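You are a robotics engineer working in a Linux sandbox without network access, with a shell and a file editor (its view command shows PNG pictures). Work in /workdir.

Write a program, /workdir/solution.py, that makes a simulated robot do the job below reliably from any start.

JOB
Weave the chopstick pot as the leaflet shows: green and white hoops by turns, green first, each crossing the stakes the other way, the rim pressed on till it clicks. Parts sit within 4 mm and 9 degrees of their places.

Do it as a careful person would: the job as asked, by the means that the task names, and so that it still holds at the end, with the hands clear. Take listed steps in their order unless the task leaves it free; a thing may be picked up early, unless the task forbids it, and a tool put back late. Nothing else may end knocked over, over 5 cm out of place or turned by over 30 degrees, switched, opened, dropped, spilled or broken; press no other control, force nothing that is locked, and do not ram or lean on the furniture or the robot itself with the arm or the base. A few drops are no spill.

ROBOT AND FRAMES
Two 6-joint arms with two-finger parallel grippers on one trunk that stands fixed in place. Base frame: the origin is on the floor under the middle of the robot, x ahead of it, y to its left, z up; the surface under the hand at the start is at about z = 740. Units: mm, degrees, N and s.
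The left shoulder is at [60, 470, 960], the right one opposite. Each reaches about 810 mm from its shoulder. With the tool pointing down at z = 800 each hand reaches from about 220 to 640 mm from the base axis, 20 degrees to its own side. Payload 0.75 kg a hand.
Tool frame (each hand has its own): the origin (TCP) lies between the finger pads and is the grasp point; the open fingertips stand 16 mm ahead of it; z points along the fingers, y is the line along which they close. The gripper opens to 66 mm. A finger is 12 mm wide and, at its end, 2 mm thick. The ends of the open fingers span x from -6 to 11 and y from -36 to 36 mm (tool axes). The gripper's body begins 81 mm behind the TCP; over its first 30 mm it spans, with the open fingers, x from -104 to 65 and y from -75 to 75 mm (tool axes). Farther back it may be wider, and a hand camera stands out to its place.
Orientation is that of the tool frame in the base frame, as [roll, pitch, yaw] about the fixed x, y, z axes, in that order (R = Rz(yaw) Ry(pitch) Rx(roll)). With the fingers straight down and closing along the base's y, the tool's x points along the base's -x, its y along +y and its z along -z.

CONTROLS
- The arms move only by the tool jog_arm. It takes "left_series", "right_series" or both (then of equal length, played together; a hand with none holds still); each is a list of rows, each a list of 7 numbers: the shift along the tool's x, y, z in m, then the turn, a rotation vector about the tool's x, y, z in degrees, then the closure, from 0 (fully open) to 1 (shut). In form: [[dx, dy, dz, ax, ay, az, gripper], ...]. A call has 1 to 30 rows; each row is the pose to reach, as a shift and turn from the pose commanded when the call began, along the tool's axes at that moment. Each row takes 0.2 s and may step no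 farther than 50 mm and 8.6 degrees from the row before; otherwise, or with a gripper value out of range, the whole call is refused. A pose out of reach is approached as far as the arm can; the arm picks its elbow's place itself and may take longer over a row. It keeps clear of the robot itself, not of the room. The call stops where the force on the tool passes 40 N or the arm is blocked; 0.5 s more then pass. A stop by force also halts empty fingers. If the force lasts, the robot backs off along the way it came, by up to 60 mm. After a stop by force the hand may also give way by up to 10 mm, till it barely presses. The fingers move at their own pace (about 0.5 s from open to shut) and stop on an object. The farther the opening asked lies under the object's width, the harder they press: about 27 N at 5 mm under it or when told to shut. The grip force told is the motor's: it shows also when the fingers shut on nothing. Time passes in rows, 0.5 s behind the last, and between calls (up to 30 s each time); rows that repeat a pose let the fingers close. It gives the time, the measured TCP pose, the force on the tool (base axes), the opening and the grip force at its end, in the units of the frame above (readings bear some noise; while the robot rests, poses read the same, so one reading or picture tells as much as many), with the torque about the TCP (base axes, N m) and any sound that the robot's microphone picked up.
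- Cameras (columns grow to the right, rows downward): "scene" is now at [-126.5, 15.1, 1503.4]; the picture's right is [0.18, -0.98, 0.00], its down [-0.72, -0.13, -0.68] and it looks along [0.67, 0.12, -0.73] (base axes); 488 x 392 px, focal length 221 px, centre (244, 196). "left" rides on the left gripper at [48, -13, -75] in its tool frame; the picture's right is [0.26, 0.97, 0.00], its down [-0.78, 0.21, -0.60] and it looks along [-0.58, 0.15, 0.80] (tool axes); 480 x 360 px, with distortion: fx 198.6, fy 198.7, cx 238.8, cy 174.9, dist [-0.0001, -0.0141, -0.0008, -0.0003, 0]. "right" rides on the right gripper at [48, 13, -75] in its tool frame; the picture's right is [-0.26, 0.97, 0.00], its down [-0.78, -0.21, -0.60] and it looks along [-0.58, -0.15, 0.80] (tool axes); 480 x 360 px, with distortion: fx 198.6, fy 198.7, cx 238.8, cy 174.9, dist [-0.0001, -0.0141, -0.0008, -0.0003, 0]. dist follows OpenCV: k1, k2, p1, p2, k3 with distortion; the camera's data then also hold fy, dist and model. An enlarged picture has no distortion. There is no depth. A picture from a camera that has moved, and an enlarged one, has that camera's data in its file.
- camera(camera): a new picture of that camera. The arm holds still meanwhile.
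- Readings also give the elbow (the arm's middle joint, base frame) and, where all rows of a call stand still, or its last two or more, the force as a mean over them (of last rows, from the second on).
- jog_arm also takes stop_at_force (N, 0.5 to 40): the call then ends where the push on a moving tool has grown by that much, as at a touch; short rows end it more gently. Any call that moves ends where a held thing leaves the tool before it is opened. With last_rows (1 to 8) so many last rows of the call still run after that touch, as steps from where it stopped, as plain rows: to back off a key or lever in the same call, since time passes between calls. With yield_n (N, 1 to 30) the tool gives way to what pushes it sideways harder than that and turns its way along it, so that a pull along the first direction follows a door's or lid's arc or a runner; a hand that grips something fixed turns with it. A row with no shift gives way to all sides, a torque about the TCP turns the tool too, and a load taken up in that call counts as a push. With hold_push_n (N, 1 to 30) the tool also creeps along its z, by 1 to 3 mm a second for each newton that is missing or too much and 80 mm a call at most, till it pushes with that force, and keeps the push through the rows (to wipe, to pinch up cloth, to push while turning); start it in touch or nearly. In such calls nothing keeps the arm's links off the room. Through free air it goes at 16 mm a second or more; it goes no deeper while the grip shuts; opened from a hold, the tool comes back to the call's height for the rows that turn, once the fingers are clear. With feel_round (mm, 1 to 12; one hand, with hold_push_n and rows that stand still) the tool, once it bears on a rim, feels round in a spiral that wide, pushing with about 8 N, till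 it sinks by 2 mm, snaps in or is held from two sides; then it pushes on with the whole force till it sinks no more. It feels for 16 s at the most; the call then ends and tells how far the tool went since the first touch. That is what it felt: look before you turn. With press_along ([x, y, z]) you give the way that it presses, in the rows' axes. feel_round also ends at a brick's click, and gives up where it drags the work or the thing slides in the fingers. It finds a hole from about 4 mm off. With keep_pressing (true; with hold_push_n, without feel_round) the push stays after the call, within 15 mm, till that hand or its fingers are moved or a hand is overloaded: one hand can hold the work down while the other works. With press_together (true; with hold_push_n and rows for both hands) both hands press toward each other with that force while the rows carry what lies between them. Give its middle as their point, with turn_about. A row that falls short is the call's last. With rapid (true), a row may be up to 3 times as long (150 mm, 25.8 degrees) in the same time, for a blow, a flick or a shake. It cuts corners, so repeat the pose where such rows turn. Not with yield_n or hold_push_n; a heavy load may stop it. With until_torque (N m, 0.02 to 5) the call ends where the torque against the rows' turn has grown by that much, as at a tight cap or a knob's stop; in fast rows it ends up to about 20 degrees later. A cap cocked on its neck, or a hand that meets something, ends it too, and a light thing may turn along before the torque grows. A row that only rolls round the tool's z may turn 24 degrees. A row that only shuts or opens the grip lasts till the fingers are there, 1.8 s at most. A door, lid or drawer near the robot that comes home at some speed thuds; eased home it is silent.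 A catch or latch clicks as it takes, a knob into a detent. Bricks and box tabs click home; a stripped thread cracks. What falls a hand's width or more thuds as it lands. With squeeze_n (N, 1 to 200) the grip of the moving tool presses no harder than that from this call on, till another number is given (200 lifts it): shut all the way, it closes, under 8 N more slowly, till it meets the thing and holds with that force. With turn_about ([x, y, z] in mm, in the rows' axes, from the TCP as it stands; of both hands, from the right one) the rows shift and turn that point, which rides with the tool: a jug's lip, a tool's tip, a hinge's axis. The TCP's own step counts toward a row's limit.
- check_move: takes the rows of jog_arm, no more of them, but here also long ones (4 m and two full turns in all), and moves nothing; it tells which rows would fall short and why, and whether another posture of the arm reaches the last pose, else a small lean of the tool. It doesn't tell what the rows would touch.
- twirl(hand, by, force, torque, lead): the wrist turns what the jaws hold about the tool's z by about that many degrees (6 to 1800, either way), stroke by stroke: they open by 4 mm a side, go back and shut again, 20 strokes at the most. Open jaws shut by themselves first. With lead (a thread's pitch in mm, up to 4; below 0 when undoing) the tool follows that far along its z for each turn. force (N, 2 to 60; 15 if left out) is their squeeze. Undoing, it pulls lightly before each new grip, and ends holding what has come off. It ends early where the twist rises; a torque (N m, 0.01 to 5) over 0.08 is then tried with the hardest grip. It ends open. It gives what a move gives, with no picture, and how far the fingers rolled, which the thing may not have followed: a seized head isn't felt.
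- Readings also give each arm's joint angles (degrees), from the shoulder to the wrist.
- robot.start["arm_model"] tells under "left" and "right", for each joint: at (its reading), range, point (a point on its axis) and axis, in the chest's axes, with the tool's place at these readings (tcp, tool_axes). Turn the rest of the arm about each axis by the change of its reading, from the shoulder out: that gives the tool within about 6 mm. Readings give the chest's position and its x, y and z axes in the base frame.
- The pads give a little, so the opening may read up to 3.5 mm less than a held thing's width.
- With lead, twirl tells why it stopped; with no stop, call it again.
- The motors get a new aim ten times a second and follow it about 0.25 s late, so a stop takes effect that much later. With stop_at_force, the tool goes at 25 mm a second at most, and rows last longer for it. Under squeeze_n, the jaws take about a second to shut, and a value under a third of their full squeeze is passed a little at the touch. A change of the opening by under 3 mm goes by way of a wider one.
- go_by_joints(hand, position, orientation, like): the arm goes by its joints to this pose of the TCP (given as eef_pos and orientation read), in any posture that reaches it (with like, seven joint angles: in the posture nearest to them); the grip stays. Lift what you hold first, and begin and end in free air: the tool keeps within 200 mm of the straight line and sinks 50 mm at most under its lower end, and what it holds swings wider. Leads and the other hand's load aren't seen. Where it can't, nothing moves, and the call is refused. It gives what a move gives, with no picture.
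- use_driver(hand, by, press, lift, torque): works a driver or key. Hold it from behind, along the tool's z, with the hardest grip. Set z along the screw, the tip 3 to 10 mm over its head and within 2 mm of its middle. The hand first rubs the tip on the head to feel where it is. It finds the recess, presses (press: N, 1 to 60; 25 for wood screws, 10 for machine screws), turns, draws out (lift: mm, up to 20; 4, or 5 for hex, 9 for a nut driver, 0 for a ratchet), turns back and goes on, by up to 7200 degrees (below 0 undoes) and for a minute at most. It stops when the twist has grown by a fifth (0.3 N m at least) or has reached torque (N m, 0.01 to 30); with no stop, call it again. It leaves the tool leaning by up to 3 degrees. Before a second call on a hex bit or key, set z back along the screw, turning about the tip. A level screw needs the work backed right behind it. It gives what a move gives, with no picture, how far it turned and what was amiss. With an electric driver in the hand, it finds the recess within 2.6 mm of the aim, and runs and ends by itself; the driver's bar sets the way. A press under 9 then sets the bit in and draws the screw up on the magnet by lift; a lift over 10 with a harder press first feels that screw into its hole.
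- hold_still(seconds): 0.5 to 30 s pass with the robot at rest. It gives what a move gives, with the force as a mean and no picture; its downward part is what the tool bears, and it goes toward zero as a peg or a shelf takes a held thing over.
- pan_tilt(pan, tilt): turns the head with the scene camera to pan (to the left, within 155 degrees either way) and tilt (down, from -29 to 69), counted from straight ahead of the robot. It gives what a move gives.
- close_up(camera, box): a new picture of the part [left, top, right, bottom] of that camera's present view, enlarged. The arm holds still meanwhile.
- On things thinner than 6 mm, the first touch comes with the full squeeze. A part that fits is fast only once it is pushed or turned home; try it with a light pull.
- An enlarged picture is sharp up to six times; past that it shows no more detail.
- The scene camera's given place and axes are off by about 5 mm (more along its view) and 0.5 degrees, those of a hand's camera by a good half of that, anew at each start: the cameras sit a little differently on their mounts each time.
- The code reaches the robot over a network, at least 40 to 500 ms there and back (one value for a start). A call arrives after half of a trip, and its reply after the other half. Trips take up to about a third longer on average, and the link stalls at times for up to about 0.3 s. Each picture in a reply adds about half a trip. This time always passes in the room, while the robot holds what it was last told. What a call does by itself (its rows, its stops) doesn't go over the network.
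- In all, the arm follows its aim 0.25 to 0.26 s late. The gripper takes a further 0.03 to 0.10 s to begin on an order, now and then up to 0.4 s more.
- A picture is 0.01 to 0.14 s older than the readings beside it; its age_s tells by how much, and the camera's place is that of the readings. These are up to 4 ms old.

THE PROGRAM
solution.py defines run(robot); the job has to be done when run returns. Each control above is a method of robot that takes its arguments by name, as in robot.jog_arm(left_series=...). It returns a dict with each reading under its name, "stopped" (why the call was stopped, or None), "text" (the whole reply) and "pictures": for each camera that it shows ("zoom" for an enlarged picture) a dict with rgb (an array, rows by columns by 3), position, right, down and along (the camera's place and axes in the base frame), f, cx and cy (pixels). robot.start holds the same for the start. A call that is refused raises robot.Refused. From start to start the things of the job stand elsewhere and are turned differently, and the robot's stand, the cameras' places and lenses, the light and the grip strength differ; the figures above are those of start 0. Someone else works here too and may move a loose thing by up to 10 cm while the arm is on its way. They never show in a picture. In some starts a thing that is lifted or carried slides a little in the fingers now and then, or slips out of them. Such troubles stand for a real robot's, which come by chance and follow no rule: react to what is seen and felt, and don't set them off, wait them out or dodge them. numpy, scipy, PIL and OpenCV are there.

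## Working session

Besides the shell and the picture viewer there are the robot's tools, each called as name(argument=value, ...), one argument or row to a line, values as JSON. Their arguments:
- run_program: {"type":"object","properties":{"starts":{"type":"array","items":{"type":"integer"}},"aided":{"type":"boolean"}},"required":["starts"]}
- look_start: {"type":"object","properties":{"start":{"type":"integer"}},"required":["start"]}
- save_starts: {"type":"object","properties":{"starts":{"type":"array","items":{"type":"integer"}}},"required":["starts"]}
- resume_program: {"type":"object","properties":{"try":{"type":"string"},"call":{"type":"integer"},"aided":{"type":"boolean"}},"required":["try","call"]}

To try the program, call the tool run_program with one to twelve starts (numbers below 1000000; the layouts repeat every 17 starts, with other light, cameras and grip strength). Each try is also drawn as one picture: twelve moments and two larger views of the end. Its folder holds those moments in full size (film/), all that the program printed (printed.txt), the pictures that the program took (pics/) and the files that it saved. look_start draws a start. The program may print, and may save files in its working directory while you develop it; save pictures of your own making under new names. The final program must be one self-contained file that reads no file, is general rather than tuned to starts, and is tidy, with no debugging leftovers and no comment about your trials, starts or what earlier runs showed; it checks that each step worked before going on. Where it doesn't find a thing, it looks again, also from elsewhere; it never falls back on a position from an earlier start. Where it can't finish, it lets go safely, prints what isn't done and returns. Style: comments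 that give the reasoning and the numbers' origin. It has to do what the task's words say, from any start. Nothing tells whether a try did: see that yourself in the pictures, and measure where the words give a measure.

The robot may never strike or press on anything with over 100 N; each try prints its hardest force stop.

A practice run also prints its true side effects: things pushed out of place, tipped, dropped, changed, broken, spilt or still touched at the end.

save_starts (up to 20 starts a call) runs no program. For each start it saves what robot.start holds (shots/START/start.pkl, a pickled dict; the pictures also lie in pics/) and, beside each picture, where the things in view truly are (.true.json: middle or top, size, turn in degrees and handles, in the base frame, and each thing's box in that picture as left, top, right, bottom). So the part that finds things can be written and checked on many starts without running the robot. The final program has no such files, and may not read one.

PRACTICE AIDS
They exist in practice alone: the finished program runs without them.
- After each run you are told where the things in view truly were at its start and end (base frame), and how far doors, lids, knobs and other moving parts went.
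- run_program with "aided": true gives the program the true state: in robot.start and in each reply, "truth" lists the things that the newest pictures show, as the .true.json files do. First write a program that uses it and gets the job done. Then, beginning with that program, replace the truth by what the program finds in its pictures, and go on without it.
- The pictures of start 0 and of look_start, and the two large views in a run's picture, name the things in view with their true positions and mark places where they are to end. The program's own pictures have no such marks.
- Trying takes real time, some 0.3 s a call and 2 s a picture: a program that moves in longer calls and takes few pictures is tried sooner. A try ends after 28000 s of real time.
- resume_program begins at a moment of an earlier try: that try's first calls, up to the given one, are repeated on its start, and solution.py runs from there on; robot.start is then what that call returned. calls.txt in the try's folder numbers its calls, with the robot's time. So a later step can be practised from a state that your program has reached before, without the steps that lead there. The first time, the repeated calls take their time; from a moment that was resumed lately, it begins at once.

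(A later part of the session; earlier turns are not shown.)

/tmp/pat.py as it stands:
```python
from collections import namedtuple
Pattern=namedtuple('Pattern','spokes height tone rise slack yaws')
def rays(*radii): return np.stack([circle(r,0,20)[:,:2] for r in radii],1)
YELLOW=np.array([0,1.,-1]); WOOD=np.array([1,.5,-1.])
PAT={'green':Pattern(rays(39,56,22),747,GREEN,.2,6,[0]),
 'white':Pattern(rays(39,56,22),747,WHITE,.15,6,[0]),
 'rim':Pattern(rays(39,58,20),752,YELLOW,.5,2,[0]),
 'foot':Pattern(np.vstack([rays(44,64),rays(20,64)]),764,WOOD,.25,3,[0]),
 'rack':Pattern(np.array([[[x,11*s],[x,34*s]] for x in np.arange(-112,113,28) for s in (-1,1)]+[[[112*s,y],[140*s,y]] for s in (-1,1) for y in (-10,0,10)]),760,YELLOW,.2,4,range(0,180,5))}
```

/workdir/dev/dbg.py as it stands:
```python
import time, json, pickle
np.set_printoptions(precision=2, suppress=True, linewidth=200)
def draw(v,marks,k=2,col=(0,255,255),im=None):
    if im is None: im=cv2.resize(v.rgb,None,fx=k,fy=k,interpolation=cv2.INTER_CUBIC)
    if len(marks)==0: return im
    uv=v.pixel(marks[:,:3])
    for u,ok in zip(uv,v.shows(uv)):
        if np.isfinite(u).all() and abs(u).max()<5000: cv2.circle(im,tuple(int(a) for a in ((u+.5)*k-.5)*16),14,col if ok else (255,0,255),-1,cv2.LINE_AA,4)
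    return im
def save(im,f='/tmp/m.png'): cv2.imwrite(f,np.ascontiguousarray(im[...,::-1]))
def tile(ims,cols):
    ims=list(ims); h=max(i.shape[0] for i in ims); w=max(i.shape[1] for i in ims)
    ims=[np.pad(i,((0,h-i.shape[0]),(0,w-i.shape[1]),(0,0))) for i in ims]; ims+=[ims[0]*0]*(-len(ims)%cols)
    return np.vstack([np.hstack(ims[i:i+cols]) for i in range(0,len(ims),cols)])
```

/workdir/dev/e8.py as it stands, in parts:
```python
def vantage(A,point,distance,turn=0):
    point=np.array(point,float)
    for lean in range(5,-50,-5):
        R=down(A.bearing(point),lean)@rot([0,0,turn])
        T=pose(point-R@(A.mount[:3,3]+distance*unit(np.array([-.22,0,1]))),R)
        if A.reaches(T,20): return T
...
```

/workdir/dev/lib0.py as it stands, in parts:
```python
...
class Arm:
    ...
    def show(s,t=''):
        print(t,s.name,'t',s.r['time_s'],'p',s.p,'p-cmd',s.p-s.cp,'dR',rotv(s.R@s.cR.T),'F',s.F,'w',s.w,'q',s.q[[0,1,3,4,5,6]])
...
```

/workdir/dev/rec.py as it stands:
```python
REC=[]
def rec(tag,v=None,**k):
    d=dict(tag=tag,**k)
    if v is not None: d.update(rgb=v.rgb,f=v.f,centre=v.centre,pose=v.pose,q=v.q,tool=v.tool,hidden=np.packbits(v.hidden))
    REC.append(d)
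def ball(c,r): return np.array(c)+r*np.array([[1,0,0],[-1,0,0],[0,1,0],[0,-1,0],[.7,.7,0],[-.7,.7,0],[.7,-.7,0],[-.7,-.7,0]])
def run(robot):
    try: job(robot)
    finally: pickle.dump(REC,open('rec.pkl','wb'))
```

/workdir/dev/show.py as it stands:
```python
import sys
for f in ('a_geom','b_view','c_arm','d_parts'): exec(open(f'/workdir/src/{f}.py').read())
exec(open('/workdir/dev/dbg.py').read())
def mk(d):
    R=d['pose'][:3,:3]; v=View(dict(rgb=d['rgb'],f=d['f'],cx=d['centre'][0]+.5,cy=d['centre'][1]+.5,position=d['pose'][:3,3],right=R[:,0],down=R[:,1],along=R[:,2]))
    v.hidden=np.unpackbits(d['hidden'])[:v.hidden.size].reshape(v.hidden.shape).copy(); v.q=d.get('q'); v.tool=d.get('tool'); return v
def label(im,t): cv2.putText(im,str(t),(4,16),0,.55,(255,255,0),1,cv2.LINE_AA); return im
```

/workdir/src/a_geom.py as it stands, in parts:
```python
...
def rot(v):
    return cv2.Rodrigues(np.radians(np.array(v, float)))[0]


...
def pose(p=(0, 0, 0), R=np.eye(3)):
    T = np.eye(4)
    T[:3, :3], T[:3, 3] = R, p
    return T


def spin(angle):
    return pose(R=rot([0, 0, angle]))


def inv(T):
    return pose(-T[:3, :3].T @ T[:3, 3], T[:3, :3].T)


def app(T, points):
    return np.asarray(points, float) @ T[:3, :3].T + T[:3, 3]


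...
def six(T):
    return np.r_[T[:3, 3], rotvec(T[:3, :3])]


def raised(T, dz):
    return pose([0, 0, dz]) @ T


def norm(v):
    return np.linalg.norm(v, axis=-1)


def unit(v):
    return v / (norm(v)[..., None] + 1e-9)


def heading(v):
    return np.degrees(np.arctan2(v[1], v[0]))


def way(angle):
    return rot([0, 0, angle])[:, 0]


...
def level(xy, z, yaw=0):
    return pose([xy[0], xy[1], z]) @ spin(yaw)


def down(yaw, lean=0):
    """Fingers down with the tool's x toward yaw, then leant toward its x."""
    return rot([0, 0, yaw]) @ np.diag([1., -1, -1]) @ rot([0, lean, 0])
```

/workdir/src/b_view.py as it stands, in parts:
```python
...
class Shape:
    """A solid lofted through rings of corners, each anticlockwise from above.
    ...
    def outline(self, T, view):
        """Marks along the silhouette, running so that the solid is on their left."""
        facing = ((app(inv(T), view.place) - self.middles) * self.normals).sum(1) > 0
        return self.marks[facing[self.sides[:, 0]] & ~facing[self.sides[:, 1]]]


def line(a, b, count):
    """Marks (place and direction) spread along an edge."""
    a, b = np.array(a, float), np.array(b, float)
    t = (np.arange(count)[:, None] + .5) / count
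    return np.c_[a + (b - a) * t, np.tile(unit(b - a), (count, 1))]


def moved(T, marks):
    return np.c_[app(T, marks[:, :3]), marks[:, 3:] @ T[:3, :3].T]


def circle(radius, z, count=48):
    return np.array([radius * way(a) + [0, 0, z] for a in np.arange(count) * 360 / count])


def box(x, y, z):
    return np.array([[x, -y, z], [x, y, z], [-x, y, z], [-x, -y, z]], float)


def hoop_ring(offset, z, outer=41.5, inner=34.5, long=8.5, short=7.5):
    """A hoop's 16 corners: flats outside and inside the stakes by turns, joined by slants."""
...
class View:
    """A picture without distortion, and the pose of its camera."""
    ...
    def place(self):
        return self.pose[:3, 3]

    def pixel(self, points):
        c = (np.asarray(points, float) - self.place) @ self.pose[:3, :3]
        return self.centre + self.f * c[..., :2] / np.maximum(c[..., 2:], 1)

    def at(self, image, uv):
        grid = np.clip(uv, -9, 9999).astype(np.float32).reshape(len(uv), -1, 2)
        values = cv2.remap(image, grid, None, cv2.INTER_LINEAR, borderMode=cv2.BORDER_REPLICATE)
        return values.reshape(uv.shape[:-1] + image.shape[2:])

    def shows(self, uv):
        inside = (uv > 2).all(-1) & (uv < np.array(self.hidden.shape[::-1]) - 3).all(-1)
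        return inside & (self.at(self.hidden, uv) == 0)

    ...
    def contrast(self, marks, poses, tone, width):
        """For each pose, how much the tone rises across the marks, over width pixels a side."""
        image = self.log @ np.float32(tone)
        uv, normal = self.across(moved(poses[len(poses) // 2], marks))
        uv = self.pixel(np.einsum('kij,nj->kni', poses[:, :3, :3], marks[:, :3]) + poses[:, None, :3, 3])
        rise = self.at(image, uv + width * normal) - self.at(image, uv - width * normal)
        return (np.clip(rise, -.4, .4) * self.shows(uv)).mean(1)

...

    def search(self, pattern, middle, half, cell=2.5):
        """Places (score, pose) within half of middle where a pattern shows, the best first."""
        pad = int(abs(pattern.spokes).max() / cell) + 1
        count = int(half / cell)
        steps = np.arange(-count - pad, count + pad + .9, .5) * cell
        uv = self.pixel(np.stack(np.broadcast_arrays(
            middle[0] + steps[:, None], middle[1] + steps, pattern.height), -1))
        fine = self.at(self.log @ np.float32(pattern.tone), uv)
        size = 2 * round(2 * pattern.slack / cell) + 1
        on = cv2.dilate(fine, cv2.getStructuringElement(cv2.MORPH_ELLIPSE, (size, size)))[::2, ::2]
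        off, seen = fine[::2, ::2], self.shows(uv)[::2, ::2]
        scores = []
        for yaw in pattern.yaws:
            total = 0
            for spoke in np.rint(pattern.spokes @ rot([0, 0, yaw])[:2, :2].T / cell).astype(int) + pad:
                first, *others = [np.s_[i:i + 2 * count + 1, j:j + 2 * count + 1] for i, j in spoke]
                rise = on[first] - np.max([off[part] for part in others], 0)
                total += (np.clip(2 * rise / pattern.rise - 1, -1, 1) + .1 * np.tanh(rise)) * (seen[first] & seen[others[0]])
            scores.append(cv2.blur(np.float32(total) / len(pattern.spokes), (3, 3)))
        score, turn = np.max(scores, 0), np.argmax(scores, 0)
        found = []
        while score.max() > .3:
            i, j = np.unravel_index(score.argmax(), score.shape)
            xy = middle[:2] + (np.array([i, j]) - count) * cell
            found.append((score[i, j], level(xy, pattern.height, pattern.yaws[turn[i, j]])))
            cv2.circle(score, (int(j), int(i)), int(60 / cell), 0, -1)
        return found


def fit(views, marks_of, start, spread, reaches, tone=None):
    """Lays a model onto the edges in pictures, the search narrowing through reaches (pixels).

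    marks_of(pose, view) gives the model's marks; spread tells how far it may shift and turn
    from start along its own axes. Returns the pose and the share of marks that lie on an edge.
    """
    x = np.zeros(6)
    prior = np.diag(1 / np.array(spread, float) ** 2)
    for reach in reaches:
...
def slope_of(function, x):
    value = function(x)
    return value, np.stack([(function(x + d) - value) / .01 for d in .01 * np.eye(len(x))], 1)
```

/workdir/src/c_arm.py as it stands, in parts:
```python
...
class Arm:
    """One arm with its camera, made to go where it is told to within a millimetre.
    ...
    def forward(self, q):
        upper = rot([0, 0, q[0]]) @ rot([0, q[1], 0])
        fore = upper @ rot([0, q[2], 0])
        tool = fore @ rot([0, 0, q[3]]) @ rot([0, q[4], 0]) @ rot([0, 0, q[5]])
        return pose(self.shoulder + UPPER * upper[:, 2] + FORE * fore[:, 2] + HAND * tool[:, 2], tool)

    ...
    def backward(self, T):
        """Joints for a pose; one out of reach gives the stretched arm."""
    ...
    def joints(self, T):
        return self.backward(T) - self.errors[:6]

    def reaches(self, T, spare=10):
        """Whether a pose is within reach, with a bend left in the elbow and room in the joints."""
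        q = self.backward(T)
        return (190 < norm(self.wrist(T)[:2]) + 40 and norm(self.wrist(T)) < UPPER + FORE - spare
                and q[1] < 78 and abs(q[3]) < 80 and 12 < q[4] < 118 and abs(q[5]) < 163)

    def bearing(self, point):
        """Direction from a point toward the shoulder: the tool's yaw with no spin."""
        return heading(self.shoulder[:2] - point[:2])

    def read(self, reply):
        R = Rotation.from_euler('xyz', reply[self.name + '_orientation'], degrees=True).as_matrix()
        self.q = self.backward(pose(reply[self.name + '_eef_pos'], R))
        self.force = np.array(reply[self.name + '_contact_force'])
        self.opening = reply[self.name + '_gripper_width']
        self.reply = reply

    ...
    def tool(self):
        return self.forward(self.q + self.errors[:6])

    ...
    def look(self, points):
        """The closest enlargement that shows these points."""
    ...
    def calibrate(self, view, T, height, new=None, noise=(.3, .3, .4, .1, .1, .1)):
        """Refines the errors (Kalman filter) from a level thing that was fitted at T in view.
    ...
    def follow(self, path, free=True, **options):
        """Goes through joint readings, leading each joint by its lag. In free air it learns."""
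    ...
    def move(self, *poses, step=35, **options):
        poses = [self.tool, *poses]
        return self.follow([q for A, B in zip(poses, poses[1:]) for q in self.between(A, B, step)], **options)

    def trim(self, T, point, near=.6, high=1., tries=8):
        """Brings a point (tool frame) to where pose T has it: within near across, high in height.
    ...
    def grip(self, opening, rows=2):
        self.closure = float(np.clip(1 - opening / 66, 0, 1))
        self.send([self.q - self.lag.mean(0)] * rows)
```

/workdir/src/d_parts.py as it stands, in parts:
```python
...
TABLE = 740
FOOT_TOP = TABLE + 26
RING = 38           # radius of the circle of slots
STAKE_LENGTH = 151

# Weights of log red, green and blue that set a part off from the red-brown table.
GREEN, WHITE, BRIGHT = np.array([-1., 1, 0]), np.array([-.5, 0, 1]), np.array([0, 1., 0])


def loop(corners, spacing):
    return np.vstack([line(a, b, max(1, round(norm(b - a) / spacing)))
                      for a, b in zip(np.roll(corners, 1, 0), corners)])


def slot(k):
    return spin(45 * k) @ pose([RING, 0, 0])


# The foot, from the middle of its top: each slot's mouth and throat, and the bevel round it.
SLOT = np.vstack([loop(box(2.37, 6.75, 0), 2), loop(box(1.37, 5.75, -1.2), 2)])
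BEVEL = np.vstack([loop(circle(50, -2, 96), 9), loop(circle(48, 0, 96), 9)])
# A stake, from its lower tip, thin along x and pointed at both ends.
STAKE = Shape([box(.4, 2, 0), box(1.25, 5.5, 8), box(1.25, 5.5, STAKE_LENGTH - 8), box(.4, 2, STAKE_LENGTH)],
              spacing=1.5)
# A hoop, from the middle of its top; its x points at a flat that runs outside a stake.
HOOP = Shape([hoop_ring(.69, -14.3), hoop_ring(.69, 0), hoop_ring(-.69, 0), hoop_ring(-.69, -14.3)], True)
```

```bash
cd /workdir; cat > /tmp/a.py <<'EOF'
exec(open('/workdir/dev/show.py').read()); exec(open('/tmp/pat.py').read())
for s in (15,11,4,5,9,13):
    out={}
    for d in pickle.load(open(f'runs/012_start{s}/rec.pkl','rb')):
        v=mk(d); ref=np.percentile(v.log[v.hidden==0][:,1],30)
        rims=[T for c,T in v.search(PAT['rim'],np.array(d['xy']),280) if c>.7]
        for k,p in PAT.items():
            for c,T in v.search(p,np.array(d['xy']),280)[:(1 if k in('rack','foot','rim') else 4)]:
                if c<(.9 if k!='rack' else .68): continue
                if k in('green','white') and (any(norm(T[:3,3]-X[:3,3])<30 for X in rims) or (k=='green')!=(T[1,3]>100)): continue
                if k=='rack': on=v.at(v.log,v.pixel(app(T,[[x,y,0] for x in range(-100,100,5) for y in (-10,10)]))); off=np.median(v.at(v.log,v.pixel(app(T,[[x,y,0] for x in range(-100,100,5) for y in (-40,40)]))),0); dd=np.median(on,0)-off
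                else:
                    off=np.median(v.at(v.log,v.pixel(app(T,circle(62,0)))),0)
                    on=np.stack([v.at(v.log,v.pixel(app(T,circle(r,0)))) for r in np.arange(31,47,.7)],1)-off
                    dd=np.median(on[np.arange(48),(on@p.tone).argmax(1)],0)
                out.setdefault(k,[]).append(np.r_[dd,off[1]-ref])
    for k in out: print(s,k,*np.round(out[k],2)[:4])
EOF
python3 /tmp/a.py | sort -k2,2 -s
```

```text
15 foot [0.55 0.48 0.28 0.03]
11 foot [ 0.54  0.45  0.21 -0.02]
4 foot [0.33 0.28 0.08 0.11] [-0.04 -0.18 -0.99  0.71]
5 foot [ 0.56  0.49  0.27 -0.04]
9 foot [ 0.56  0.49  0.19 -0.05]
13 foot [0.5  0.45 0.21 0.05] [ 0.53  0.5   0.27 -0.08]
15 green [-0.51  0.07 -0.15  0.16] [-0.94 -0.02 -0.3   0.18]
11 green [-0.87 -0.22 -0.46  0.16] [-0.98 -0.09 -0.38  0.03] [-0.68 -0.01 -0.22  0.16] [-1.11 -0.22 -0.5   0.13]
4 green [-0.47 -0.04 -0.17  0.26] [-0.54 -0.05 -0.24  0.24] [-1.05 -0.16 -0.45  0.11]
5 green [-0.91 -0.09 -0.33 -0.01] [-0.48  0.04 -0.11  0.21] [-0.46  0.08 -0.09  0.22] [-0.51  0.01 -0.15  0.18]
9 green [-0.88 -0.3  -0.56  0.19] [-1.23 -0.26 -0.49  0.02] [-0.65 -0.07 -0.26  0.11] [-0.56 -0.02 -0.22  0.08]
13 green [-0.46  0.04 -0.11  0.18] [-0.88  0.   -0.24  0.15] [-0.85  0.04 -0.2   0.14]
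15 rack [ 0.48  0.46  0.28 -0.22]
4 rack [ 0.15  0.21 -0.06 -0.04]
5 rack [ 0.48  0.51  0.37 -0.  ]
9 rack [ 0.1   0.13 -0.08  0.06]
13 rack [ 0.3   0.35  0.08 -0.04]
15 rim [ 0.35  0.39 -0.82  0.05] [ 0.39  0.46 -0.67 -0.04]
11 rim [ 0.31  0.34 -0.76  0.02]
4 rim [-0.04 -0.18 -0.99  0.71]
5 rim [ 0.38  0.43 -0.65 -0.02]
9 rim [ 0.26  0.29 -0.76  0.02]
13 rim [ 0.39  0.47 -0.61  0.  ]
15 white [ 0.47  0.67  0.86 -0.13] [0.36 0.55 0.72 0.09] [0.36 0.55 0.71 0.12]
11 white [0.23 0.38 0.52 0.15] [0.26 0.43 0.58 0.14] [0.3  0.47 0.64 0.02]
4 white [0.24 0.41 0.58 0.02]
5 white [0.28 0.47 0.63 0.07] [0.28 0.46 0.62 0.03] [0.36 0.55 0.73 0.02]
9 white [0.2  0.34 0.45 0.21] [0.29 0.46 0.62 0.01]
13 white [0.42 0.6  0.76 0.01] [0.32 0.48 0.64 0.15]
```

```bash
cd /workdir; cat > /tmp/a.py <<'EOF'
exec(open('/workdir/dev/show.py').read())
R=pickle.load(open('runs/011_start3/rec.pkl','rb'))
print([d['tag'] for d in R if 'rgb' in d])
g=lambda t:[d for d in R if d['tag']==t]
ims=[mk(d).rgb for d in (g('cal')[2],g('hover')[0],g('tip')[0],g('rack')[1],g('hover')[-1],g('tip')[-1],g('after')[-1],g('pot')[0])]
save(tile(ims,4))
EOF
python3 /tmp/a.py
```

```text
['cal', 'cal', 'cal', 'cal', 'rack', 'hover', 'tip', 'after', 'rack', 'hover', 'tip', 'after', 'rack', 'hover', 'tip', 'hover', 'tip', 'hover', 'tip', 'after', 'rack', 'hover', 'tip', 'hover', 'tip', 'after', 'pot', 'pot', 'pot']
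```

View /tmp/m.png

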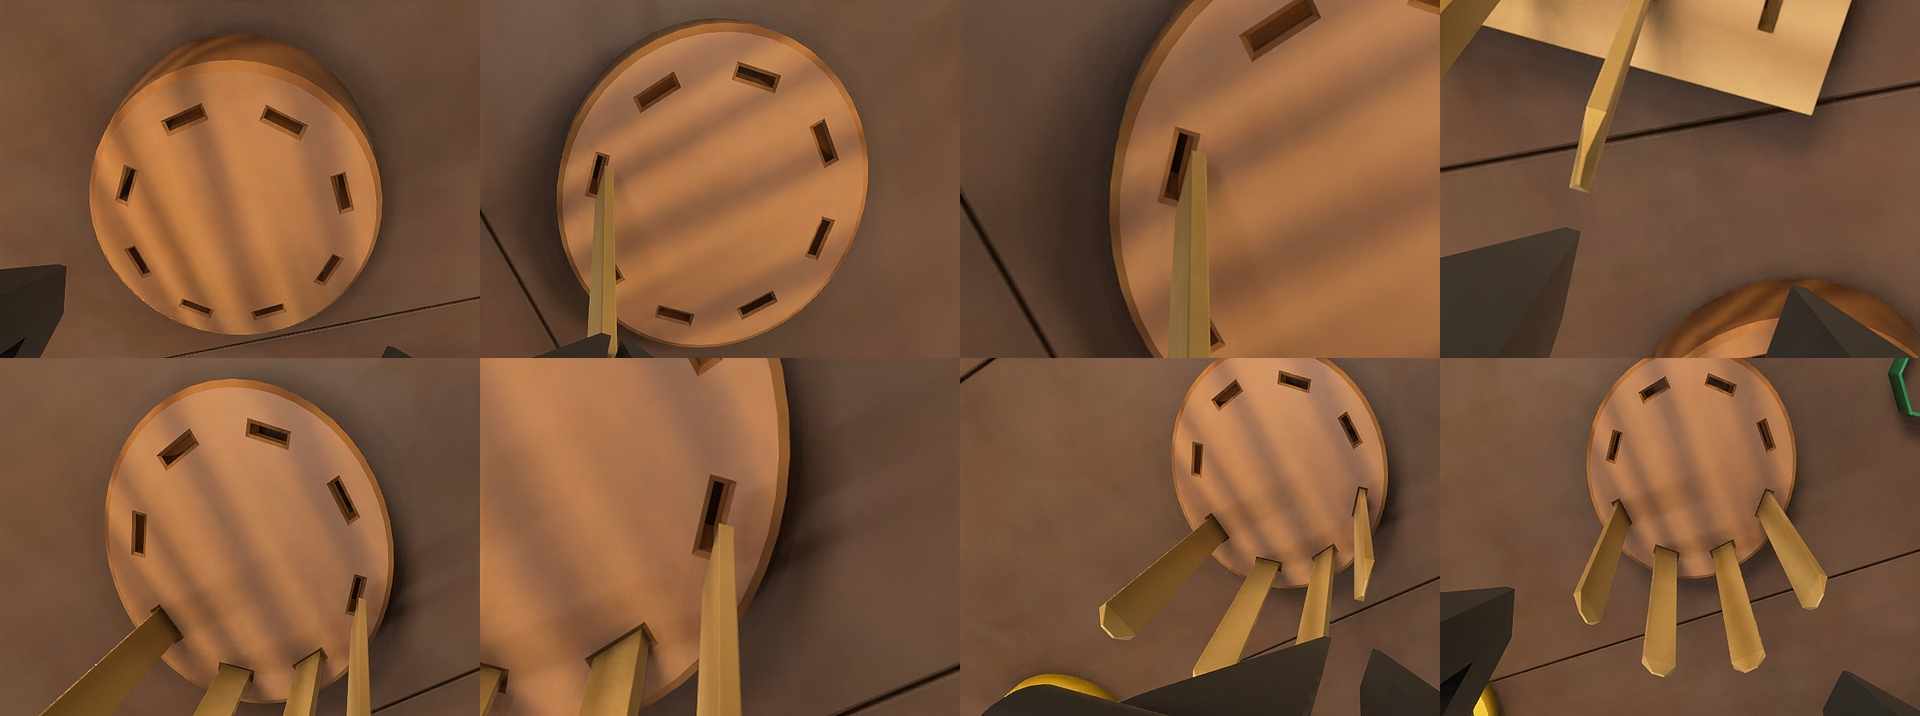

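```bash
cd /workdir; python3 - <<'EOF'
s=open('src/b_view.py').read()
a=s.index('    def search('); b=s.index('def fit(')
s=s[:a]+'''    def search(self, kind, middle, half, cell=2.5):
        """Rough (score, pose) of things of a kind on the table within half of middle, best first.

        The picture is laid flat at the kind's height. Each of its spokes asks that the tone
        stands out at a first point against the others, and that those are bare table.
        """
        pad, count = int(abs(kind.spokes).max() / cell) + 1, int(half / cell)
        steps = np.arange(-count - pad, count + pad + .9, .5) * cell
        uv = self.pixel(np.stack(np.broadcast_arrays(
            middle[0] + steps[:, None], middle[1] + steps, kind.top), -1))
        flat, seen = self.at(self.log, uv), self.shows(uv)[::2, ::2]
        tone = flat @ np.float32(kind.tone)
        size = 2 * round(2 * kind.slack / cell) + 1
        on = cv2.dilate(tone, cv2.getStructuringElement(cv2.MORPH_ELLIPSE, (size, size)))[::2, ::2]
        # The table's sheen lifts its log green by up to .3; the leaflet's paper lies .7 above.
        bright = flat[..., 1] > np.percentile(self.log[self.hidden == 0, 1], 30) + .5
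        off = (tone + bright)[::2, ::2]
        scores = []
        for yaw in kind.headings:
            total = 0
            for spoke in np.rint(kind.spokes @ rot([0, 0, yaw])[:2, :2].T / cell).astype(int) + pad:
                first, *others = [np.s_[i:i + 2 * count + 1, j:j + 2 * count + 1] for i, j in spoke]
                rise = (on[first] - np.max([off[part] for part in others], 0)) / kind.rise
                total += np.tanh(4 * rise - 1.3) * (seen[first] & seen[others[0]])
            scores.append(cv2.blur(np.float32(total) / len(kind.spokes), (3, 3)))
        score, turn = np.max(scores, 0), np.argmax(scores, 0)
        found = []
        while score.max() > .3:
            i, j = np.unravel_index(score.argmax(), score.shape)
            xy = middle[:2] + (np.array([i, j]) - count) * cell
            found.append((score[i, j], level(xy, kind.top, kind.headings[turn[i, j]])))
            cv2.circle(score, (int(j), int(i)), int(60 / cell), 0, -1)
        return found

    def scan(self, marks_of, starts, shifts, tone, width=2):
        """Of all starts, each with all shifts, the pose whose outline has the most contrast."""
        best = -9, None
        for T in starts:
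            poses = T @ shifts
            values = self.contrast(marks_of(T, self), poses, tone, width)
            best = max(best, (values.max(), poses[values.argmax()]), key=lambda pair: pair[0])
        return best[1]


def grid(x, y, step):
    """Shifts across a rectangle, with no shift as the middle one."""
    steps = [np.arange(-(half // step), half // step + 1) * step for half in (x, y)]
    return np.array([pose([a, b, 0]) for a in steps[0] for b in steps[1]])


'''+s[b:]
open('src/b_view.py','w').write(s)
s=open('src/c_arm.py').read()
s=s.replace('''    def read(self, reply):''','''    def vantage(self, point, distance, turn=0, lean=5):
        """The steepest pose from which the camera sees a point in front of the fingers."""
        for lean in range(lean, -60, -5):
            R = down(self.bearing(point), lean) @ rot([0, 0, turn])
            T = pose(point - R @ (self.mount[:3, 3] + distance * unit(np.array([-.22, 0, 1]))), R)
            if self.reaches(T, 20):
                return T

    def read(self, reply):''')
open('src/c_arm.py','w').write(s)
s=open('src/d_parts.py').read()
a=s.index('# Weights of log'); 
s=s[:a]+'''# Weights of log red, green and blue that set a part off from the red-brown table.
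BRIGHT, YELLOW = np.array([0, 1., 0]), np.array([0, 1., -1])


def loop(corners, spacing):
    return np.vstack([line(a, b, max(1, round(norm(b - a) / spacing)))
                      for a, b in zip(np.roll(corners, 1, 0), corners)])


def slot(k):
    return spin(45 * k) @ pose([RING, 0, 0])


def rays(*radii):
    return np.stack([circle(r, 0, 20)[:, :2] for r in radii], 1)


# The foot, from the middle of its top: each slot's mouth and throat, and the bevel round it.
SLOT = np.vstack([loop(box(2.37, 6.75, 0)[::-1], 2), loop(box(1.37, 5.75, -1.2)[::-1], 2)])
BEVEL = np.vstack([loop(circle(50, -2, 96), 9), loop(circle(48, 0, 96), 9)])
FOOT_MARKS = np.vstack([moved(slot(k), SLOT) for k in range(8)] + [BEVEL])
# A stake, from its lower tip, thin along x and pointed at both ends.
STAKE = Shape([box(.4, 2, 0), box(1.25, 5.5, 8), box(1.25, 5.5, STAKE_LENGTH - 8), box(.4, 2, STAKE_LENGTH)],
              spacing=1.5)
# A hoop, from the middle of its top; its x points at a flat that runs outside a stake.
HOOP = Shape([hoop_ring(.69, -14.3), hoop_ring(.69, 0), hoop_ring(-.69, 0), hoop_ring(-.69, -14.3)], True)
RIM_SHAPE = Shape([circle(46, -14), circle(46, 0), circle(32, 0), circle(32, -14)], True, 9)


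class Kind:
    """A kind of thing on the table, and how it is found.

    top: height of its frame. period: the turn after which it looks the same. tone and rise:
    how, and by how much, it stands out. spokes, slack and headings: see View.search.
    """

    def __init__(self, name, top, period, marks, tone, rise, spokes, slack, headings=(0,)):
        self.name, self.top, self.period, self.marks = name, top, period, marks
        self.tone, self.rise = np.array(tone, float), rise
        self.spokes, self.slack, self.headings = spokes, slack, headings

    def refine(self, view, T, marks=None):
        """The pose and the share of the outline found, from a rough place."""
        marks = marks or self.marks
        turns = np.arange(-self.period / 2, self.period / 2, 4) if len(self.headings) == 1 else (-3, 0, 3)
        T = view.scan(marks, [T @ spin(a) for a in turns], grid(7, 7, 1.4), self.tone)
        return fit([view], marks, T, (10, 10, 10, 4, 4, min(self.period, 5)), (6, 5, 4, 3, 2, 2, 1.5), self.tone)


FOOT = Kind('foot', FOOT_TOP, 45, lambda T, view: FOOT_MARKS, (.5, .5, 0), .45,
            np.vstack([rays(44, 66), rays(20, 66)]), 3)
GREEN = Kind('green hoop', TABLE + 14.3, 90, HOOP.outline, (-1, .6, 0), .5, rays(39, 57, 21), 6)
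WHITE = Kind('white hoop', TABLE + 14.3, 90, HOOP.outline, (0, 0, 1), .55, rays(39, 57, 21), 6)
RIM = Kind('rim', TABLE + 14, .1, RIM_SHAPE.outline, YELLOW, 1, rays(39, 59, 19), 2)
RACK = Kind('rack', TABLE + 22, 180, None, (0, 1, -.5), .3, np.array(
    [[[x, 11 * s], [x, 36 * s]] for x in range(-112, 113, 28) for s in (-1, 1)]
    + [[[112 * s, y], [142 * s, y]] for s in (-1, 1) for y in (-10, 0, 10)]), 4, range(0, 180, 5))
'''
open('src/d_parts.py','w').write(s)
EOF
cat > /tmp/a.py <<'EOF'
exec(open('/workdir/dev/show.py').read())
ims=[]
for s in (15,11,4,5,9,13):
    out={k.name:[] for k in (GREEN,WHITE,RIM,FOOT,RACK)}; t=time.time()
    for d in pickle.load(open(f'runs/012_start{s}/rec.pkl','rb')):
        v=mk(d)
        for k in (GREEN,WHITE,RIM,FOOT,RACK):
            for c,T in v.search(k,np.array(d['xy']),280):
                sh=0
                if k is not RACK: T,sh=k.refine(v,T)
                out[k.name].append(f'{c:.2f}/{sh:.2f}({T[0,3]:.0f},{T[1,3]:.0f})')
    print(s,round(time.time()-t,1))
    for k in out: print('  ',k,*sorted(out[k])[::-1])
EOF
python3 /tmp/a.py
```

```text
15 22.0
   green hoop 0.99/0.80(365,529) 0.86/0.77(362,358) 0.71/0.97(232,478) 0.50/0.88(380,345) 0.46/0.93(220,359)
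   white hoop 1.00/0.93(365,-88) 0.99/0.94(448,-252) 0.98/0.94(234,-31) 0.90/0.32(495,-44) 0.69/0.92(250,-23) 0.68/0.37(499,-52) 0.47/0.51(502,-30) 0.45/0.94(286,-306) 0.33/0.94(380,-75)
   rim 0.96/0.93(495,-46) 0.83/0.92(506,-41) 0.66/0.92(496,-56)
   foot 0.98/0.82(424,142) 0.45/0.77(419,149) 0.45/0.33(706,-289) 0.39/0.25(695,-142) 0.39/0.19(227,99) 0.33/0.15(619,223) 0.31/0.09(136,58)
   rack 0.73/0.00(228,112) 0.62/0.00(250,170) 0.50/0.00(222,52) 0.48/0.00(692,220) 0.44/0.00(585,-70) 0.41/0.00(780,-260) 0.41/0.00(668,-345) 0.39/0.00(758,-345) 0.39/0.00(668,-160) 0.36/0.00(772,592) 0.35/0.00(538,-108) 0.33/0.00(552,-10) 0.33/0.00(170,90) 0.33/0.00(170,-2) 0.32/0.00(672,658) 0.32/0.00(622,-225) 0.32/0.00(542,-80) 0.32/0.00(248,230) 0.30/0.00(188,160)
11 23.2
   green hoop 0.98/0.89(490,186) 0.98/0.77(567,324) 0.97/0.88(562,314) 0.96/0.80(366,211) 0.84/0.80(492,190) 0.77/0.79(378,340) 0.44/0.88(376,358) 0.38/0.97(558,318) 0.30/0.53(819,433)
   white hoop 0.98/0.77(504,-69) 0.95/0.73(483,-177) 0.86/0.76(398,-300) 0.75/0.39(638,-50) 0.67/0.75(505,-66) 0.66/1.00(482,-178) 0.47/0.88(479,-74) 0.31/0.89(550,-371) 0.31/0.40(219,-9)
   rim 0.94/0.94(640,-48)
   foot 0.91/0.89(636,99) 0.62/0.21(220,-42) 0.55/0.23(304,78) 0.50/0.22(192,42) 0.44/0.26(209,455) 0.44/0.25(796,-99) 0.40/0.29(217,16) 0.35/0.30(224,-11) 0.34/0.23(225,-202) 0.31/0.26(803,11) 0.31/0.16(380,-49)
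   rack 0.52/0.00(350,15) 0.47/0.00(372,18) 0.47/0.00(230,-110) 0.45/0.00(308,-40) 0.43/0.00(320,90) 0.41/0.00(788,-102) 0.39/0.00(618,30) 0.39/0.00(208,70) 0.38/0.00(765,75) 0.38/0.00(700,130) 0.37/0.00(290,12) 0.37/0.00(212,130) 0.36/0.00(198,-38) 0.35/0.00(232,-172) 0.34/0.00(222,30) 0.34/0.00(162,28) 0.33/0.00(305,40) 0.32/0.00(830,-238) 0.32/0.00(138,-55) 0.31/0.00(205,-32) 0.31/0.00(155,20)
4 22.3
   green hoop 0.98/0.86(525,362) 0.98/0.83(488,246) 0.88/0.99(271,397) 0.75/0.74(492,243) 0.61/0.80(267,233) 0.51/0.73(516,359) 0.50/0.92(499,245) 0.34/0.43(459,314)
   white hoop 1.00/0.32(511,-78) 0.83/0.72(369,-54) 0.74/0.99(255,-173) 0.74/0.42(517,-86) 0.53/0.83(470,-326) 0.40/0.36(505,-95) 0.36/0.37(743,549) 0.33/0.41(689,523) 0.32/0.34(701,433)
   rim 0.68/0.96(512,-76) 0.44/0.29(497,-75) 0.42/0.92(517,-85)
   foot 0.95/0.86(360,103) 0.44/0.29(708,512) 0.40/0.10(216,94) 0.36/0.20(688,427) 0.33/0.30(718,-72) 0.32/0.11(564,666)
   rack 0.73/0.00(238,28) 0.61/0.00(310,52) 0.60/0.00(240,88) 0.52/0.00(720,180) 0.49/0.00(265,28) 0.43/0.00(245,-38) 0.42/0.00(630,-80) 0.38/0.00(748,-210) 0.35/0.00(758,530) 0.35/0.00(692,518) 0.35/0.00(195,-72) 0.34/0.00(732,590) 0.32/0.00(735,460) 0.32/0.00(338,8) 0.30/0.00(235,148) 0.30/0.00(158,158)
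5 24.2
   green hoop 0.98/0.82(349,284) 0.98/0.74(526,361) 0.98/0.73(323,398) 0.97/0.68(494,488) 0.95/0.83(490,493) 0.66/0.72(349,273) 0.53/0.76(527,366)
   white hoop 1.00/0.93(647,-284) 0.99/0.92(473,-107) 0.90/0.89(365,-283) 0.74/0.91(476,-112) 0.55/0.85(310,2) 0.43/0.83(353,12)
   rim 0.96/0.96(635,-38) 0.37/0.85(595,-45)
   foot 0.93/0.87(574,119) 0.48/0.31(716,77) 0.46/0.22(189,18) 0.45/0.19(448,19) 0.41/0.26(841,0) 0.40/0.21(460,169) 0.39/0.21(751,5) 0.38/0.77(569,119) 0.38/0.07(207,631) 0.37/0.18(257,-23) 0.36/0.24(409,115) 0.35/0.34(226,-210) 0.34/0.17(407,62) 0.31/0.36(168,489) 0.31/0.32(749,117)
   rack 0.98/0.00(432,100) 0.61/0.00(442,100) 0.54/0.00(482,105) 0.49/0.00(570,48) 0.46/0.00(825,28) 0.46/0.00(802,115) 0.44/0.00(435,40) 0.44/0.00(238,48) 0.43/0.00(798,380) 0.43/0.00(768,10) 0.43/0.00(440,40) 0.41/0.00(738,90) 0.41/0.00(438,160) 0.39/0.00(205,-32) 0.38/0.00(692,-10) 0.37/0.00(780,40) 0.37/0.00(648,20) 0.37/0.00(485,-55) 0.36/0.00(652,90) 0.35/0.00(478,32) 0.34/0.00(530,100) 0.34/0.00(440,-32) 0.33/0.00(698,-28) 0.32/0.00(702,258) 0.32/0.00(622,28) 0.32/0.00(438,162) 0.31/0.00(562,-8) 0.31/0.00(500,22) 0.31/0.00(195,28)
9 21.6
   green hoop 0.98/0.88(404,479) 0.95/0.87(508,218) 0.90/0.75(340,283) 0.86/0.80(515,227) 0.83/0.66(337,293) 0.81/0.84(612,373) 0.71/0.80(609,372) 0.50/0.79(514,220) 0.46/0.93(406,465)
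   white hoop 0.98/0.76(500,-95) 0.95/0.34(626,-104) 0.94/0.78(380,-200) 0.75/0.71(370,-321) 0.73/0.83(504,-92) 0.73/0.71(508,-275) 0.59/0.90(504,-276) 0.57/0.74(503,-71) 0.30/0.31(216,15)
   rim 0.87/0.96(626,-102)
   foot 0.84/0.83(574,60) 0.49/0.21(235,-35) 0.40/0.09(201,604) 0.39/0.20(245,6) 0.38/0.33(835,-3) 0.36/0.28(766,-19) 0.34/0.28(764,-42) 0.31/0.21(753,92)
   rack 0.67/0.00(368,28) 0.56/0.00(840,-132) 0.50/0.00(745,-48) 0.47/0.00(372,15) 0.44/0.00(835,-18) 0.42/0.00(802,-68) 0.41/0.00(818,105) 0.40/0.00(248,-35) 0.38/0.00(590,-10) 0.37/0.00(710,-112) 0.37/0.00(155,95) 0.36/0.00(715,168) 0.36/0.00(378,-32) 0.35/0.00(775,-130) 0.34/0.00(202,542) 0.33/0.00(290,-25) 0.33/0.00(222,78) 0.32/0.00(795,262) 0.32/0.00(165,-62) 0.31/0.00(190,-60)
13 23.4
   green hoop 0.96/0.84(312,438) 0.90/0.85(507,239) 0.86/0.80(456,448) 0.78/0.77(303,240) 0.77/0.82(500,251) 0.74/0.96(461,443) 0.57/0.85(493,256) 0.45/0.90(285,264)
   white hoop 0.99/0.35(575,-145) 0.97/0.96(426,-149) 0.96/0.95(290,-143) 0.58/0.93(424,-329) 0.45/0.94(429,-146) 0.45/0.93(290,-316) 0.39/0.54(576,-144) 0.34/0.70(284,267) 0.33/0.42(765,551)
   rim 0.83/0.95(576,-143) 0.39/0.94(574,-147)
   foot 0.97/0.78(489,17) 0.93/0.76(465,16) 0.55/0.78(462,12) 0.46/0.78(494,5) 0.44/0.13(270,111) 0.32/0.51(746,-372) 0.32/0.16(258,-12)
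   rack 0.69/0.00(278,48) 0.50/0.00(670,-162) 0.50/0.00(238,50) 0.49/0.00(808,202) 0.44/0.00(775,-152) 0.43/0.00(665,-68) 0.43/0.00(415,70) 0.40/0.00(420,5) 0.39/0.00(398,-8) 0.39/0.00(275,155) 0.37/0.00(815,-362) 0.36/0.00(702,125) 0.36/0.00(535,40) 0.35/0.00(275,-25) 0.35/0.00(245,-10) 0.34/0.00(535,-38) 0.33/0.00(195,688) 0.32/0.00(530,20) 0.31/0.00(702,-360) 0.31/0.00(440,65) 0.31/0.00(202,172)
```

```bash
cd /workdir; cat >> dev/rec.py <<'EOF'
_LOG=open('log.txt','w')
def log(*a):
    print(*a,file=_LOG,flush=True)
EOF
cat > dev/e9.py <<'EOF'
def locate(v,kind,near,half=120):
    for c,T in v.search(kind,near,half)[:4]:
        T,s=kind.refine(v,T)
        if s>.6: return T,s
    return None,0
def study(A,kind,p,views=((0,300),(80,260),(-80,260),(0,240))):
    F=None
    for turn,dist in views:
        A.move(A.vantage(p,dist,turn)); v=A.look(ball(p,110 if F is None else 75))
        G,s=locate(v,kind,p)
        if G is None: log('miss',kind.name,turn); rec('miss',v); continue
        if F is not None: G=G@spin(-kind.period*round(heading((inv(F)@G)[:3,0])/kind.period))
        F=A.calibrate(v,G,kind.top,p if F is None else None); p=F[:3,3]; rec('cal',v,T=F,s=s); log('cal',kind.name,six(G),round(s,2),A.errors)
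    return level(F[:2,3],kind.top,heading(F[:3,0]))
def stake_marks(lo,hi):
    def f(T,v):
        m=STAKE.outline(T,v); return m[(m[:,2]>=lo)&(m[:,2]<=hi)]
    return f
def push(A,force,point=(0,0,16),rows=4):
    _,J=slope_of(lambda q:app(A.forward(q),point),A.q)
    dq=(J.T@force)*180/np.pi/1000/np.array([5.6,5.6,5.6,1e3,1e3,1e3])
    return dq
def job(robot):
    L=Arm(robot,'left'); R=Arm(robot,'right'); tr=robot.start['truth']
    foot=np.array([t for t in tr if 'foot' in t['name']][0]['centre'])+[0,0,13]
    for A in (L,R): A.move(raised(A.tool,max(0,1020-A.tool[2,3])))
    R.move(pose([330,-450,1020],down(180)))
    F=study(L,FOOT,foot)
    stakes=sorted([t for t in tr if 'stake' in t['name']],key=lambda t:-t['centre'][1])
    mid=np.mean([t['centre'] for t in stakes],0); mid[2]=762
    if norm(F[:2,3]-L.shoulder[:2])>550:
        goal=F[:3,3]+[-25,110,0]; u=unit(goal-F[:3,3])
        for lean in range(0,-45,-5):
            T=pose(F[:3,3]+12*u,down(L.bearing(F[:3,3]),lean))@pose([0,0,-16])
            if L.reaches(raised(T,40),15): break
        L.closure=1-30/66; log('lean',lean)
        L.move(raised(T,40)); L.trim(raised(T,40),[0,0,16],2,2); L.move(raised(T,8),step=12); L.trim(raised(T,8),[0,0,16],2,2); f0=L.force; log('above',L.tool[:3,3]-T[:3,3],f0)
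        for d in (0,3,6):
            L.move(raised(T,-d),step=5,free=False); log(d,L.tool[:3,3]-T[:3,3],L.force-f0)
            if L.force[2]-f0[2]>8: break
        z=L.tool[2,3]-T[2,3]-5
        path=[L.joints(pose(u*t+[0,0,z])@T) for t in np.arange(10,111,10)]
        L.follow(path,free=False); log('dragged',L.tool[:3,3]-T[:3,3],L.force-f0,L.reply['stopped'])
        L.move(raised(L.tool,40),free=False)
        F=study(L,FOOT,goal,((0,260),))
    for turn,dist,lean in ((0,330,5),(70,330,5),(-70,330,5),(0,300,-35)):
        L.move(L.vantage(mid,dist,turn,lean)); v=L.look(np.vstack([ball(t['centre'][:2]+[762],35) for t in stakes])); rec('rack',v,stakes=stakes)
    if norm(F[:2,3]-foot[:2])>50: return
    st=stakes[0]; UP=pose([0,0,139]); S=level(st['centre'],746,st['yaw'])@UP
    G=min([pose(R=down(a)) for a in (90,-90)],key=lambda G:abs(L.backward(S@G)[5]))
    L.closure=1-22/66; L.move(raised(S@G,55))
    v=L.look(ball(app(S,[0,0,5]),30)); mk=lambda T,v: moved(inv(UP),stake_marks(105,151)(T@inv(UP),v))
    S1=v.scan(mk,[S],grid(12,12,.8),YELLOW,3); S2,s=fit([v],mk,S1,(3,3,.7,1,1.5,3),(6,4,3,2,2),YELLOW); rec('top',v,T=S2@inv(UP)); log('top',six(inv(S)@S2),s)
    S3=level(S2[:2,3],S[2,3],st['yaw']); L.move(raised(S3@G,32)); L.trim(raised(S3@G,32),[0,0,16],1.5,2); L.move(S3@G,step=15); L.trim(S3@G,[0,0,5],1.2,1.2,3); L.grip(0,4)
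    L.move(raised(S3@G,30),step=12,free=False); L.move(raised(S3@G,160))
    for a in (0,90):
        L.move(pose([380,60,1050],down(L.bearing(np.array([380,60]))+a))); tip=app(L.tool,[0,0,139])
        R.move(R.vantage(tip,150,0,-45)); v=R.look(ball(tip,35)); rec('tip',v,L=L.tool)
        R.move(pose([330,-300,1020],down(180)))
    L.move(pose([330,450,1060],down(180)))
    white=[t for t in tr if 'hoop' in t['name'] and t['centre'][1]<0][-1]
    study(R,WHITE,np.array(white['centre'])+[0,0,7.])
    p=foot+[20,-170,-12]; R.move(R.vantage(p,350)); v=R.look(ball(p,200)); M,s=locate(v,RIM,p,200); log('rim',six(M),s)
    M=study(R,RIM,M[:3,3],((0,200),(0,160)))
    az=R.bearing(M[:3,3])
    for lean in range(0,-45,-5):
        T=pose(M[:3,3]+39*way(az+90)-[0,0,10],down(az,lean))@pose([0,0,-16])
        if R.reaches(raised(T,50),15): break
    R.closure=1-34/66; R.move(raised(T,50)); R.trim(raised(T,50),[0,0,16],2,2); rec('rimhover',R.look(ball(M[:3,3],55))); R.move(T,step=12); R.trim(T,[0,0,16],1.5,1.5,3); R.grip(0,4); log('rim held',lean,R.opening)
    H=inv(R.tool)@M
    R.move(raised(T,40),free=False); X=pose([380,-110,1010],down(R.bearing(np.array([380,-110])),-65)); R.move(pose([380,-150,1000],X[:3,:3]@rot([0,45,0])),X); c=(R.tool@H)[:3,3]; rec('rimheld',R.look(ball(c,60)),T=R.tool@H)
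    for z in (930,900):
        L.move(pose([370,130,z],down(L.bearing(np.array([370,130])),-55))); v=L.look(ball(c,65)); rec('under',v,T=R.tool@H)
EOF
cat src/a_geom.py src/b_view.py src/c_arm.py src/d_parts.py dev/dbg.py dev/rec.py dev/e9.py > solution.py
```

```text
(no output)
```

run_program(
  starts=[5,8],
  aided=true,
)

```text
start 5: the program ran to its end; ended at 75 s after 32 calls; force stops 0; side effects: none; picture: runs/013_start5/film.png
truly, at the start (base frame, mm): wooden pot foot middle [582.0, 120.0, 753.0], turned -68.0 degrees; bamboo stake middle [445.0, 201.0, 821.0], turned -92.0 degrees; bamboo stake middle [444.0, 176.0, 821.0], turned -92.0 degrees; bamboo stake middle [443.0, 145.0, 821.0], turned -92.0 degrees; bamboo stake middle [442.0, 120.0, 821.0], turned -92.0 degrees; bamboo stake middle [441.0, 89.0, 821.0], turned -92.0 degrees; bamboo stake middle [441.0, 64.0, 821.0], turned -92.0 degrees; bamboo stake middle [440.0, 36.0, 821.0], turned -92.0 degrees; bamboo stake middle [439.0, 5.0, 821.0], turned -92.0 degrees; strap hoop middle [354.0, 283.0, 747.0], turned -88.0 degrees; strap hoop middle [320.0, 0.0, 747.0], turned -63.0 degrees; strap hoop middle [327.0, 408.0, 747.0], turned 79.0 degrees; strap hoop middle [335.0, -292.0, 747.0], turned 54.0 degrees; strap hoop middle [532.0, 367.0, 747.0], turned 155.0 degrees; strap hoop middle [446.0, -115.0, 747.0], turned -14.0 degrees; strap hoop middle [493.0, 499.0, 747.0], turned -46.0 degrees
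truly, at the end (base frame, mm): wooden pot foot middle [559.0, 219.0, 753.0], turned -71.0 degrees; bamboo stake middle [445.0, 201.0, 821.0], turned -92.0 degrees; bamboo stake middle [444.0, 176.0, 821.0], turned -92.0 degrees; bamboo stake middle [443.0, 145.0, 821.0], turned -92.0 degrees; bamboo stake middle [442.0, 120.0, 821.0], turned -92.0 degrees; bamboo stake middle [441.0, 89.0, 821.0], turned -92.0 degrees; bamboo stake middle [441.0, 64.0, 821.0], turned -92.0 degrees; bamboo stake middle [440.0, 36.0, 821.0], turned -92.0 degrees; bamboo stake middle [439.0, 5.0, 821.0], turned -92.0 degrees; strap hoop middle [354.0, 283.0, 747.0], turned -88.0 degrees; strap hoop middle [320.0, 0.0, 747.0], turned -63.0 degrees; strap hoop middle [327.0, 408.0, 747.0], turned 79.0 degrees; strap hoop middle [335.0, -292.0, 747.0], turned 54.0 degrees; strap hoop middle [446.0, -115.0, 747.0], turned -14.0 degrees; strap hoop middle [493.0, 499.0, 747.0], turned -46.0 degrees; strap hoop middle [621.0, -287.0, 747.0], turned 103.0 degrees

start 8: the program crashed; ended at 46 s after 18 calls; force stops 0; side effects: none; picture: runs/013_start8/film.png
truly, at the start (base frame, mm): wooden pot foot middle [404.0, 167.0, 753.0], turned 152.0 degrees; bamboo stake middle [250.0, 304.0, 821.0], turned -99.0 degrees; bamboo stake middle [246.0, 280.0, 821.0], turned -99.0 degrees; bamboo stake middle [241.0, 249.0, 821.0], turned -99.0 degrees; bamboo stake middle [237.0, 225.0, 821.0], turned -99.0 degrees; bamboo stake middle [232.0, 194.0, 821.0], turned -99.0 degrees; bamboo stake middle [228.0, 170.0, 821.0], turned -99.0 degrees; bamboo stake middle [223.0, 142.0, 821.0], turned -99.0 degrees; bamboo stake middle [218.0, 111.0, 821.0], turned -99.0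 degrees; strap hoop middle [250.0, 431.0, 747.0], turned -109.0 degrees; strap hoop middle [259.0, 0.0, 747.0], turned -90.0 degrees; strap hoop middle [250.0, 642.0, 747.0], turned -157.0 degrees; strap hoop middle [246.0, -212.0, 747.0], turned -113.0 degrees; strap hoop middle [400.0, 341.0, 747.0], turned 136.0 degrees; strap hoop middle [380.0, 18.0, 747.0], turned 149.0 degrees; strap hoop middle [412.0, 532.0, 747.0], turned -43.0 degrees
truly, at the end (base frame, mm): wooden pot foot middle [404.0, 167.0, 753.0], turned 152.0 degrees; bamboo stake middle [250.0, 304.0, 821.0], turned -99.0 degrees; bamboo stake middle [246.0, 280.0, 821.0], turned -99.0 degrees; bamboo stake middle [241.0, 249.0, 821.0], turned -99.0 degrees; bamboo stake middle [237.0, 225.0, 821.0], turned -99.0 degrees; bamboo stake middle [232.0, 194.0, 821.0], turned -99.0 degrees; bamboo stake middle [228.0, 170.0, 821.0], turned -99.0 degrees; bamboo stake middle [223.0, 142.0, 821.0], turned -99.0 degrees; bamboo stake middle [218.0, 111.0, 821.0], turned -99.0 degrees; strap hoop middle [250.0, 431.0, 747.0], turned -109.0 degrees; strap hoop middle [259.0, 0.0, 747.0], turned -90.0 degrees; strap hoop middle [250.0, 642.0, 747.0], turned -157.0 degrees; strap hoop middle [246.0, -212.0, 747.0], turned -113.0 degrees; strap hoop middle [400.0, 341.0, 747.0], turned 136.0 degrees; strap hoop middle [380.0, 18.0, 747.0], turned 149.0 degrees; strap hoop middle [412.0, 532.0, 747.0], turned -43.0 degrees
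Traceback (most recent call last):
  File "solution.py", line 594, in run
    try: job(robot)
         ~~~^^^^^^^
  File "solution.py", line 645, in job
    L.move(L.vantage(mid,dist,turn,lean)); v=L.look(np.vstack([ball(t['centre'][:2]+[762],35) for t in stakes])); rec('rack',v,stakes=stakes)
    ~~~~~~^^^^^^^^^^^^^^^^^^^^^^^^^^^^^^^
  File "solution.py", line 475, in move
    return self.follow([q for A, B in zip(poses, poses[1:]) for q in self.between(A, B, step)], **options)
                                                                     ~~~~~~~~~~~~^^^^^^^^^^^^
  File "solution.py", line 461, in between
    first, last = self.joints(A), self.joints(B)
                                  ~~~~~~~~~~~^^^
  File "solution.py", line 354, in joints
    return self.backward(T) - self.errors[:6]
           ~~~~~~~~~~~~~^^^
  File "solution.py", line 345, in backward
    w = self.wrist(T)
  File "solution.py", line 341, in wrist
    return T[:3, 3] - HAND * T[:3, 2] - self.shoulder
           ~^^^^^^^
TypeError: 'NoneType' object is not subscriptable
```

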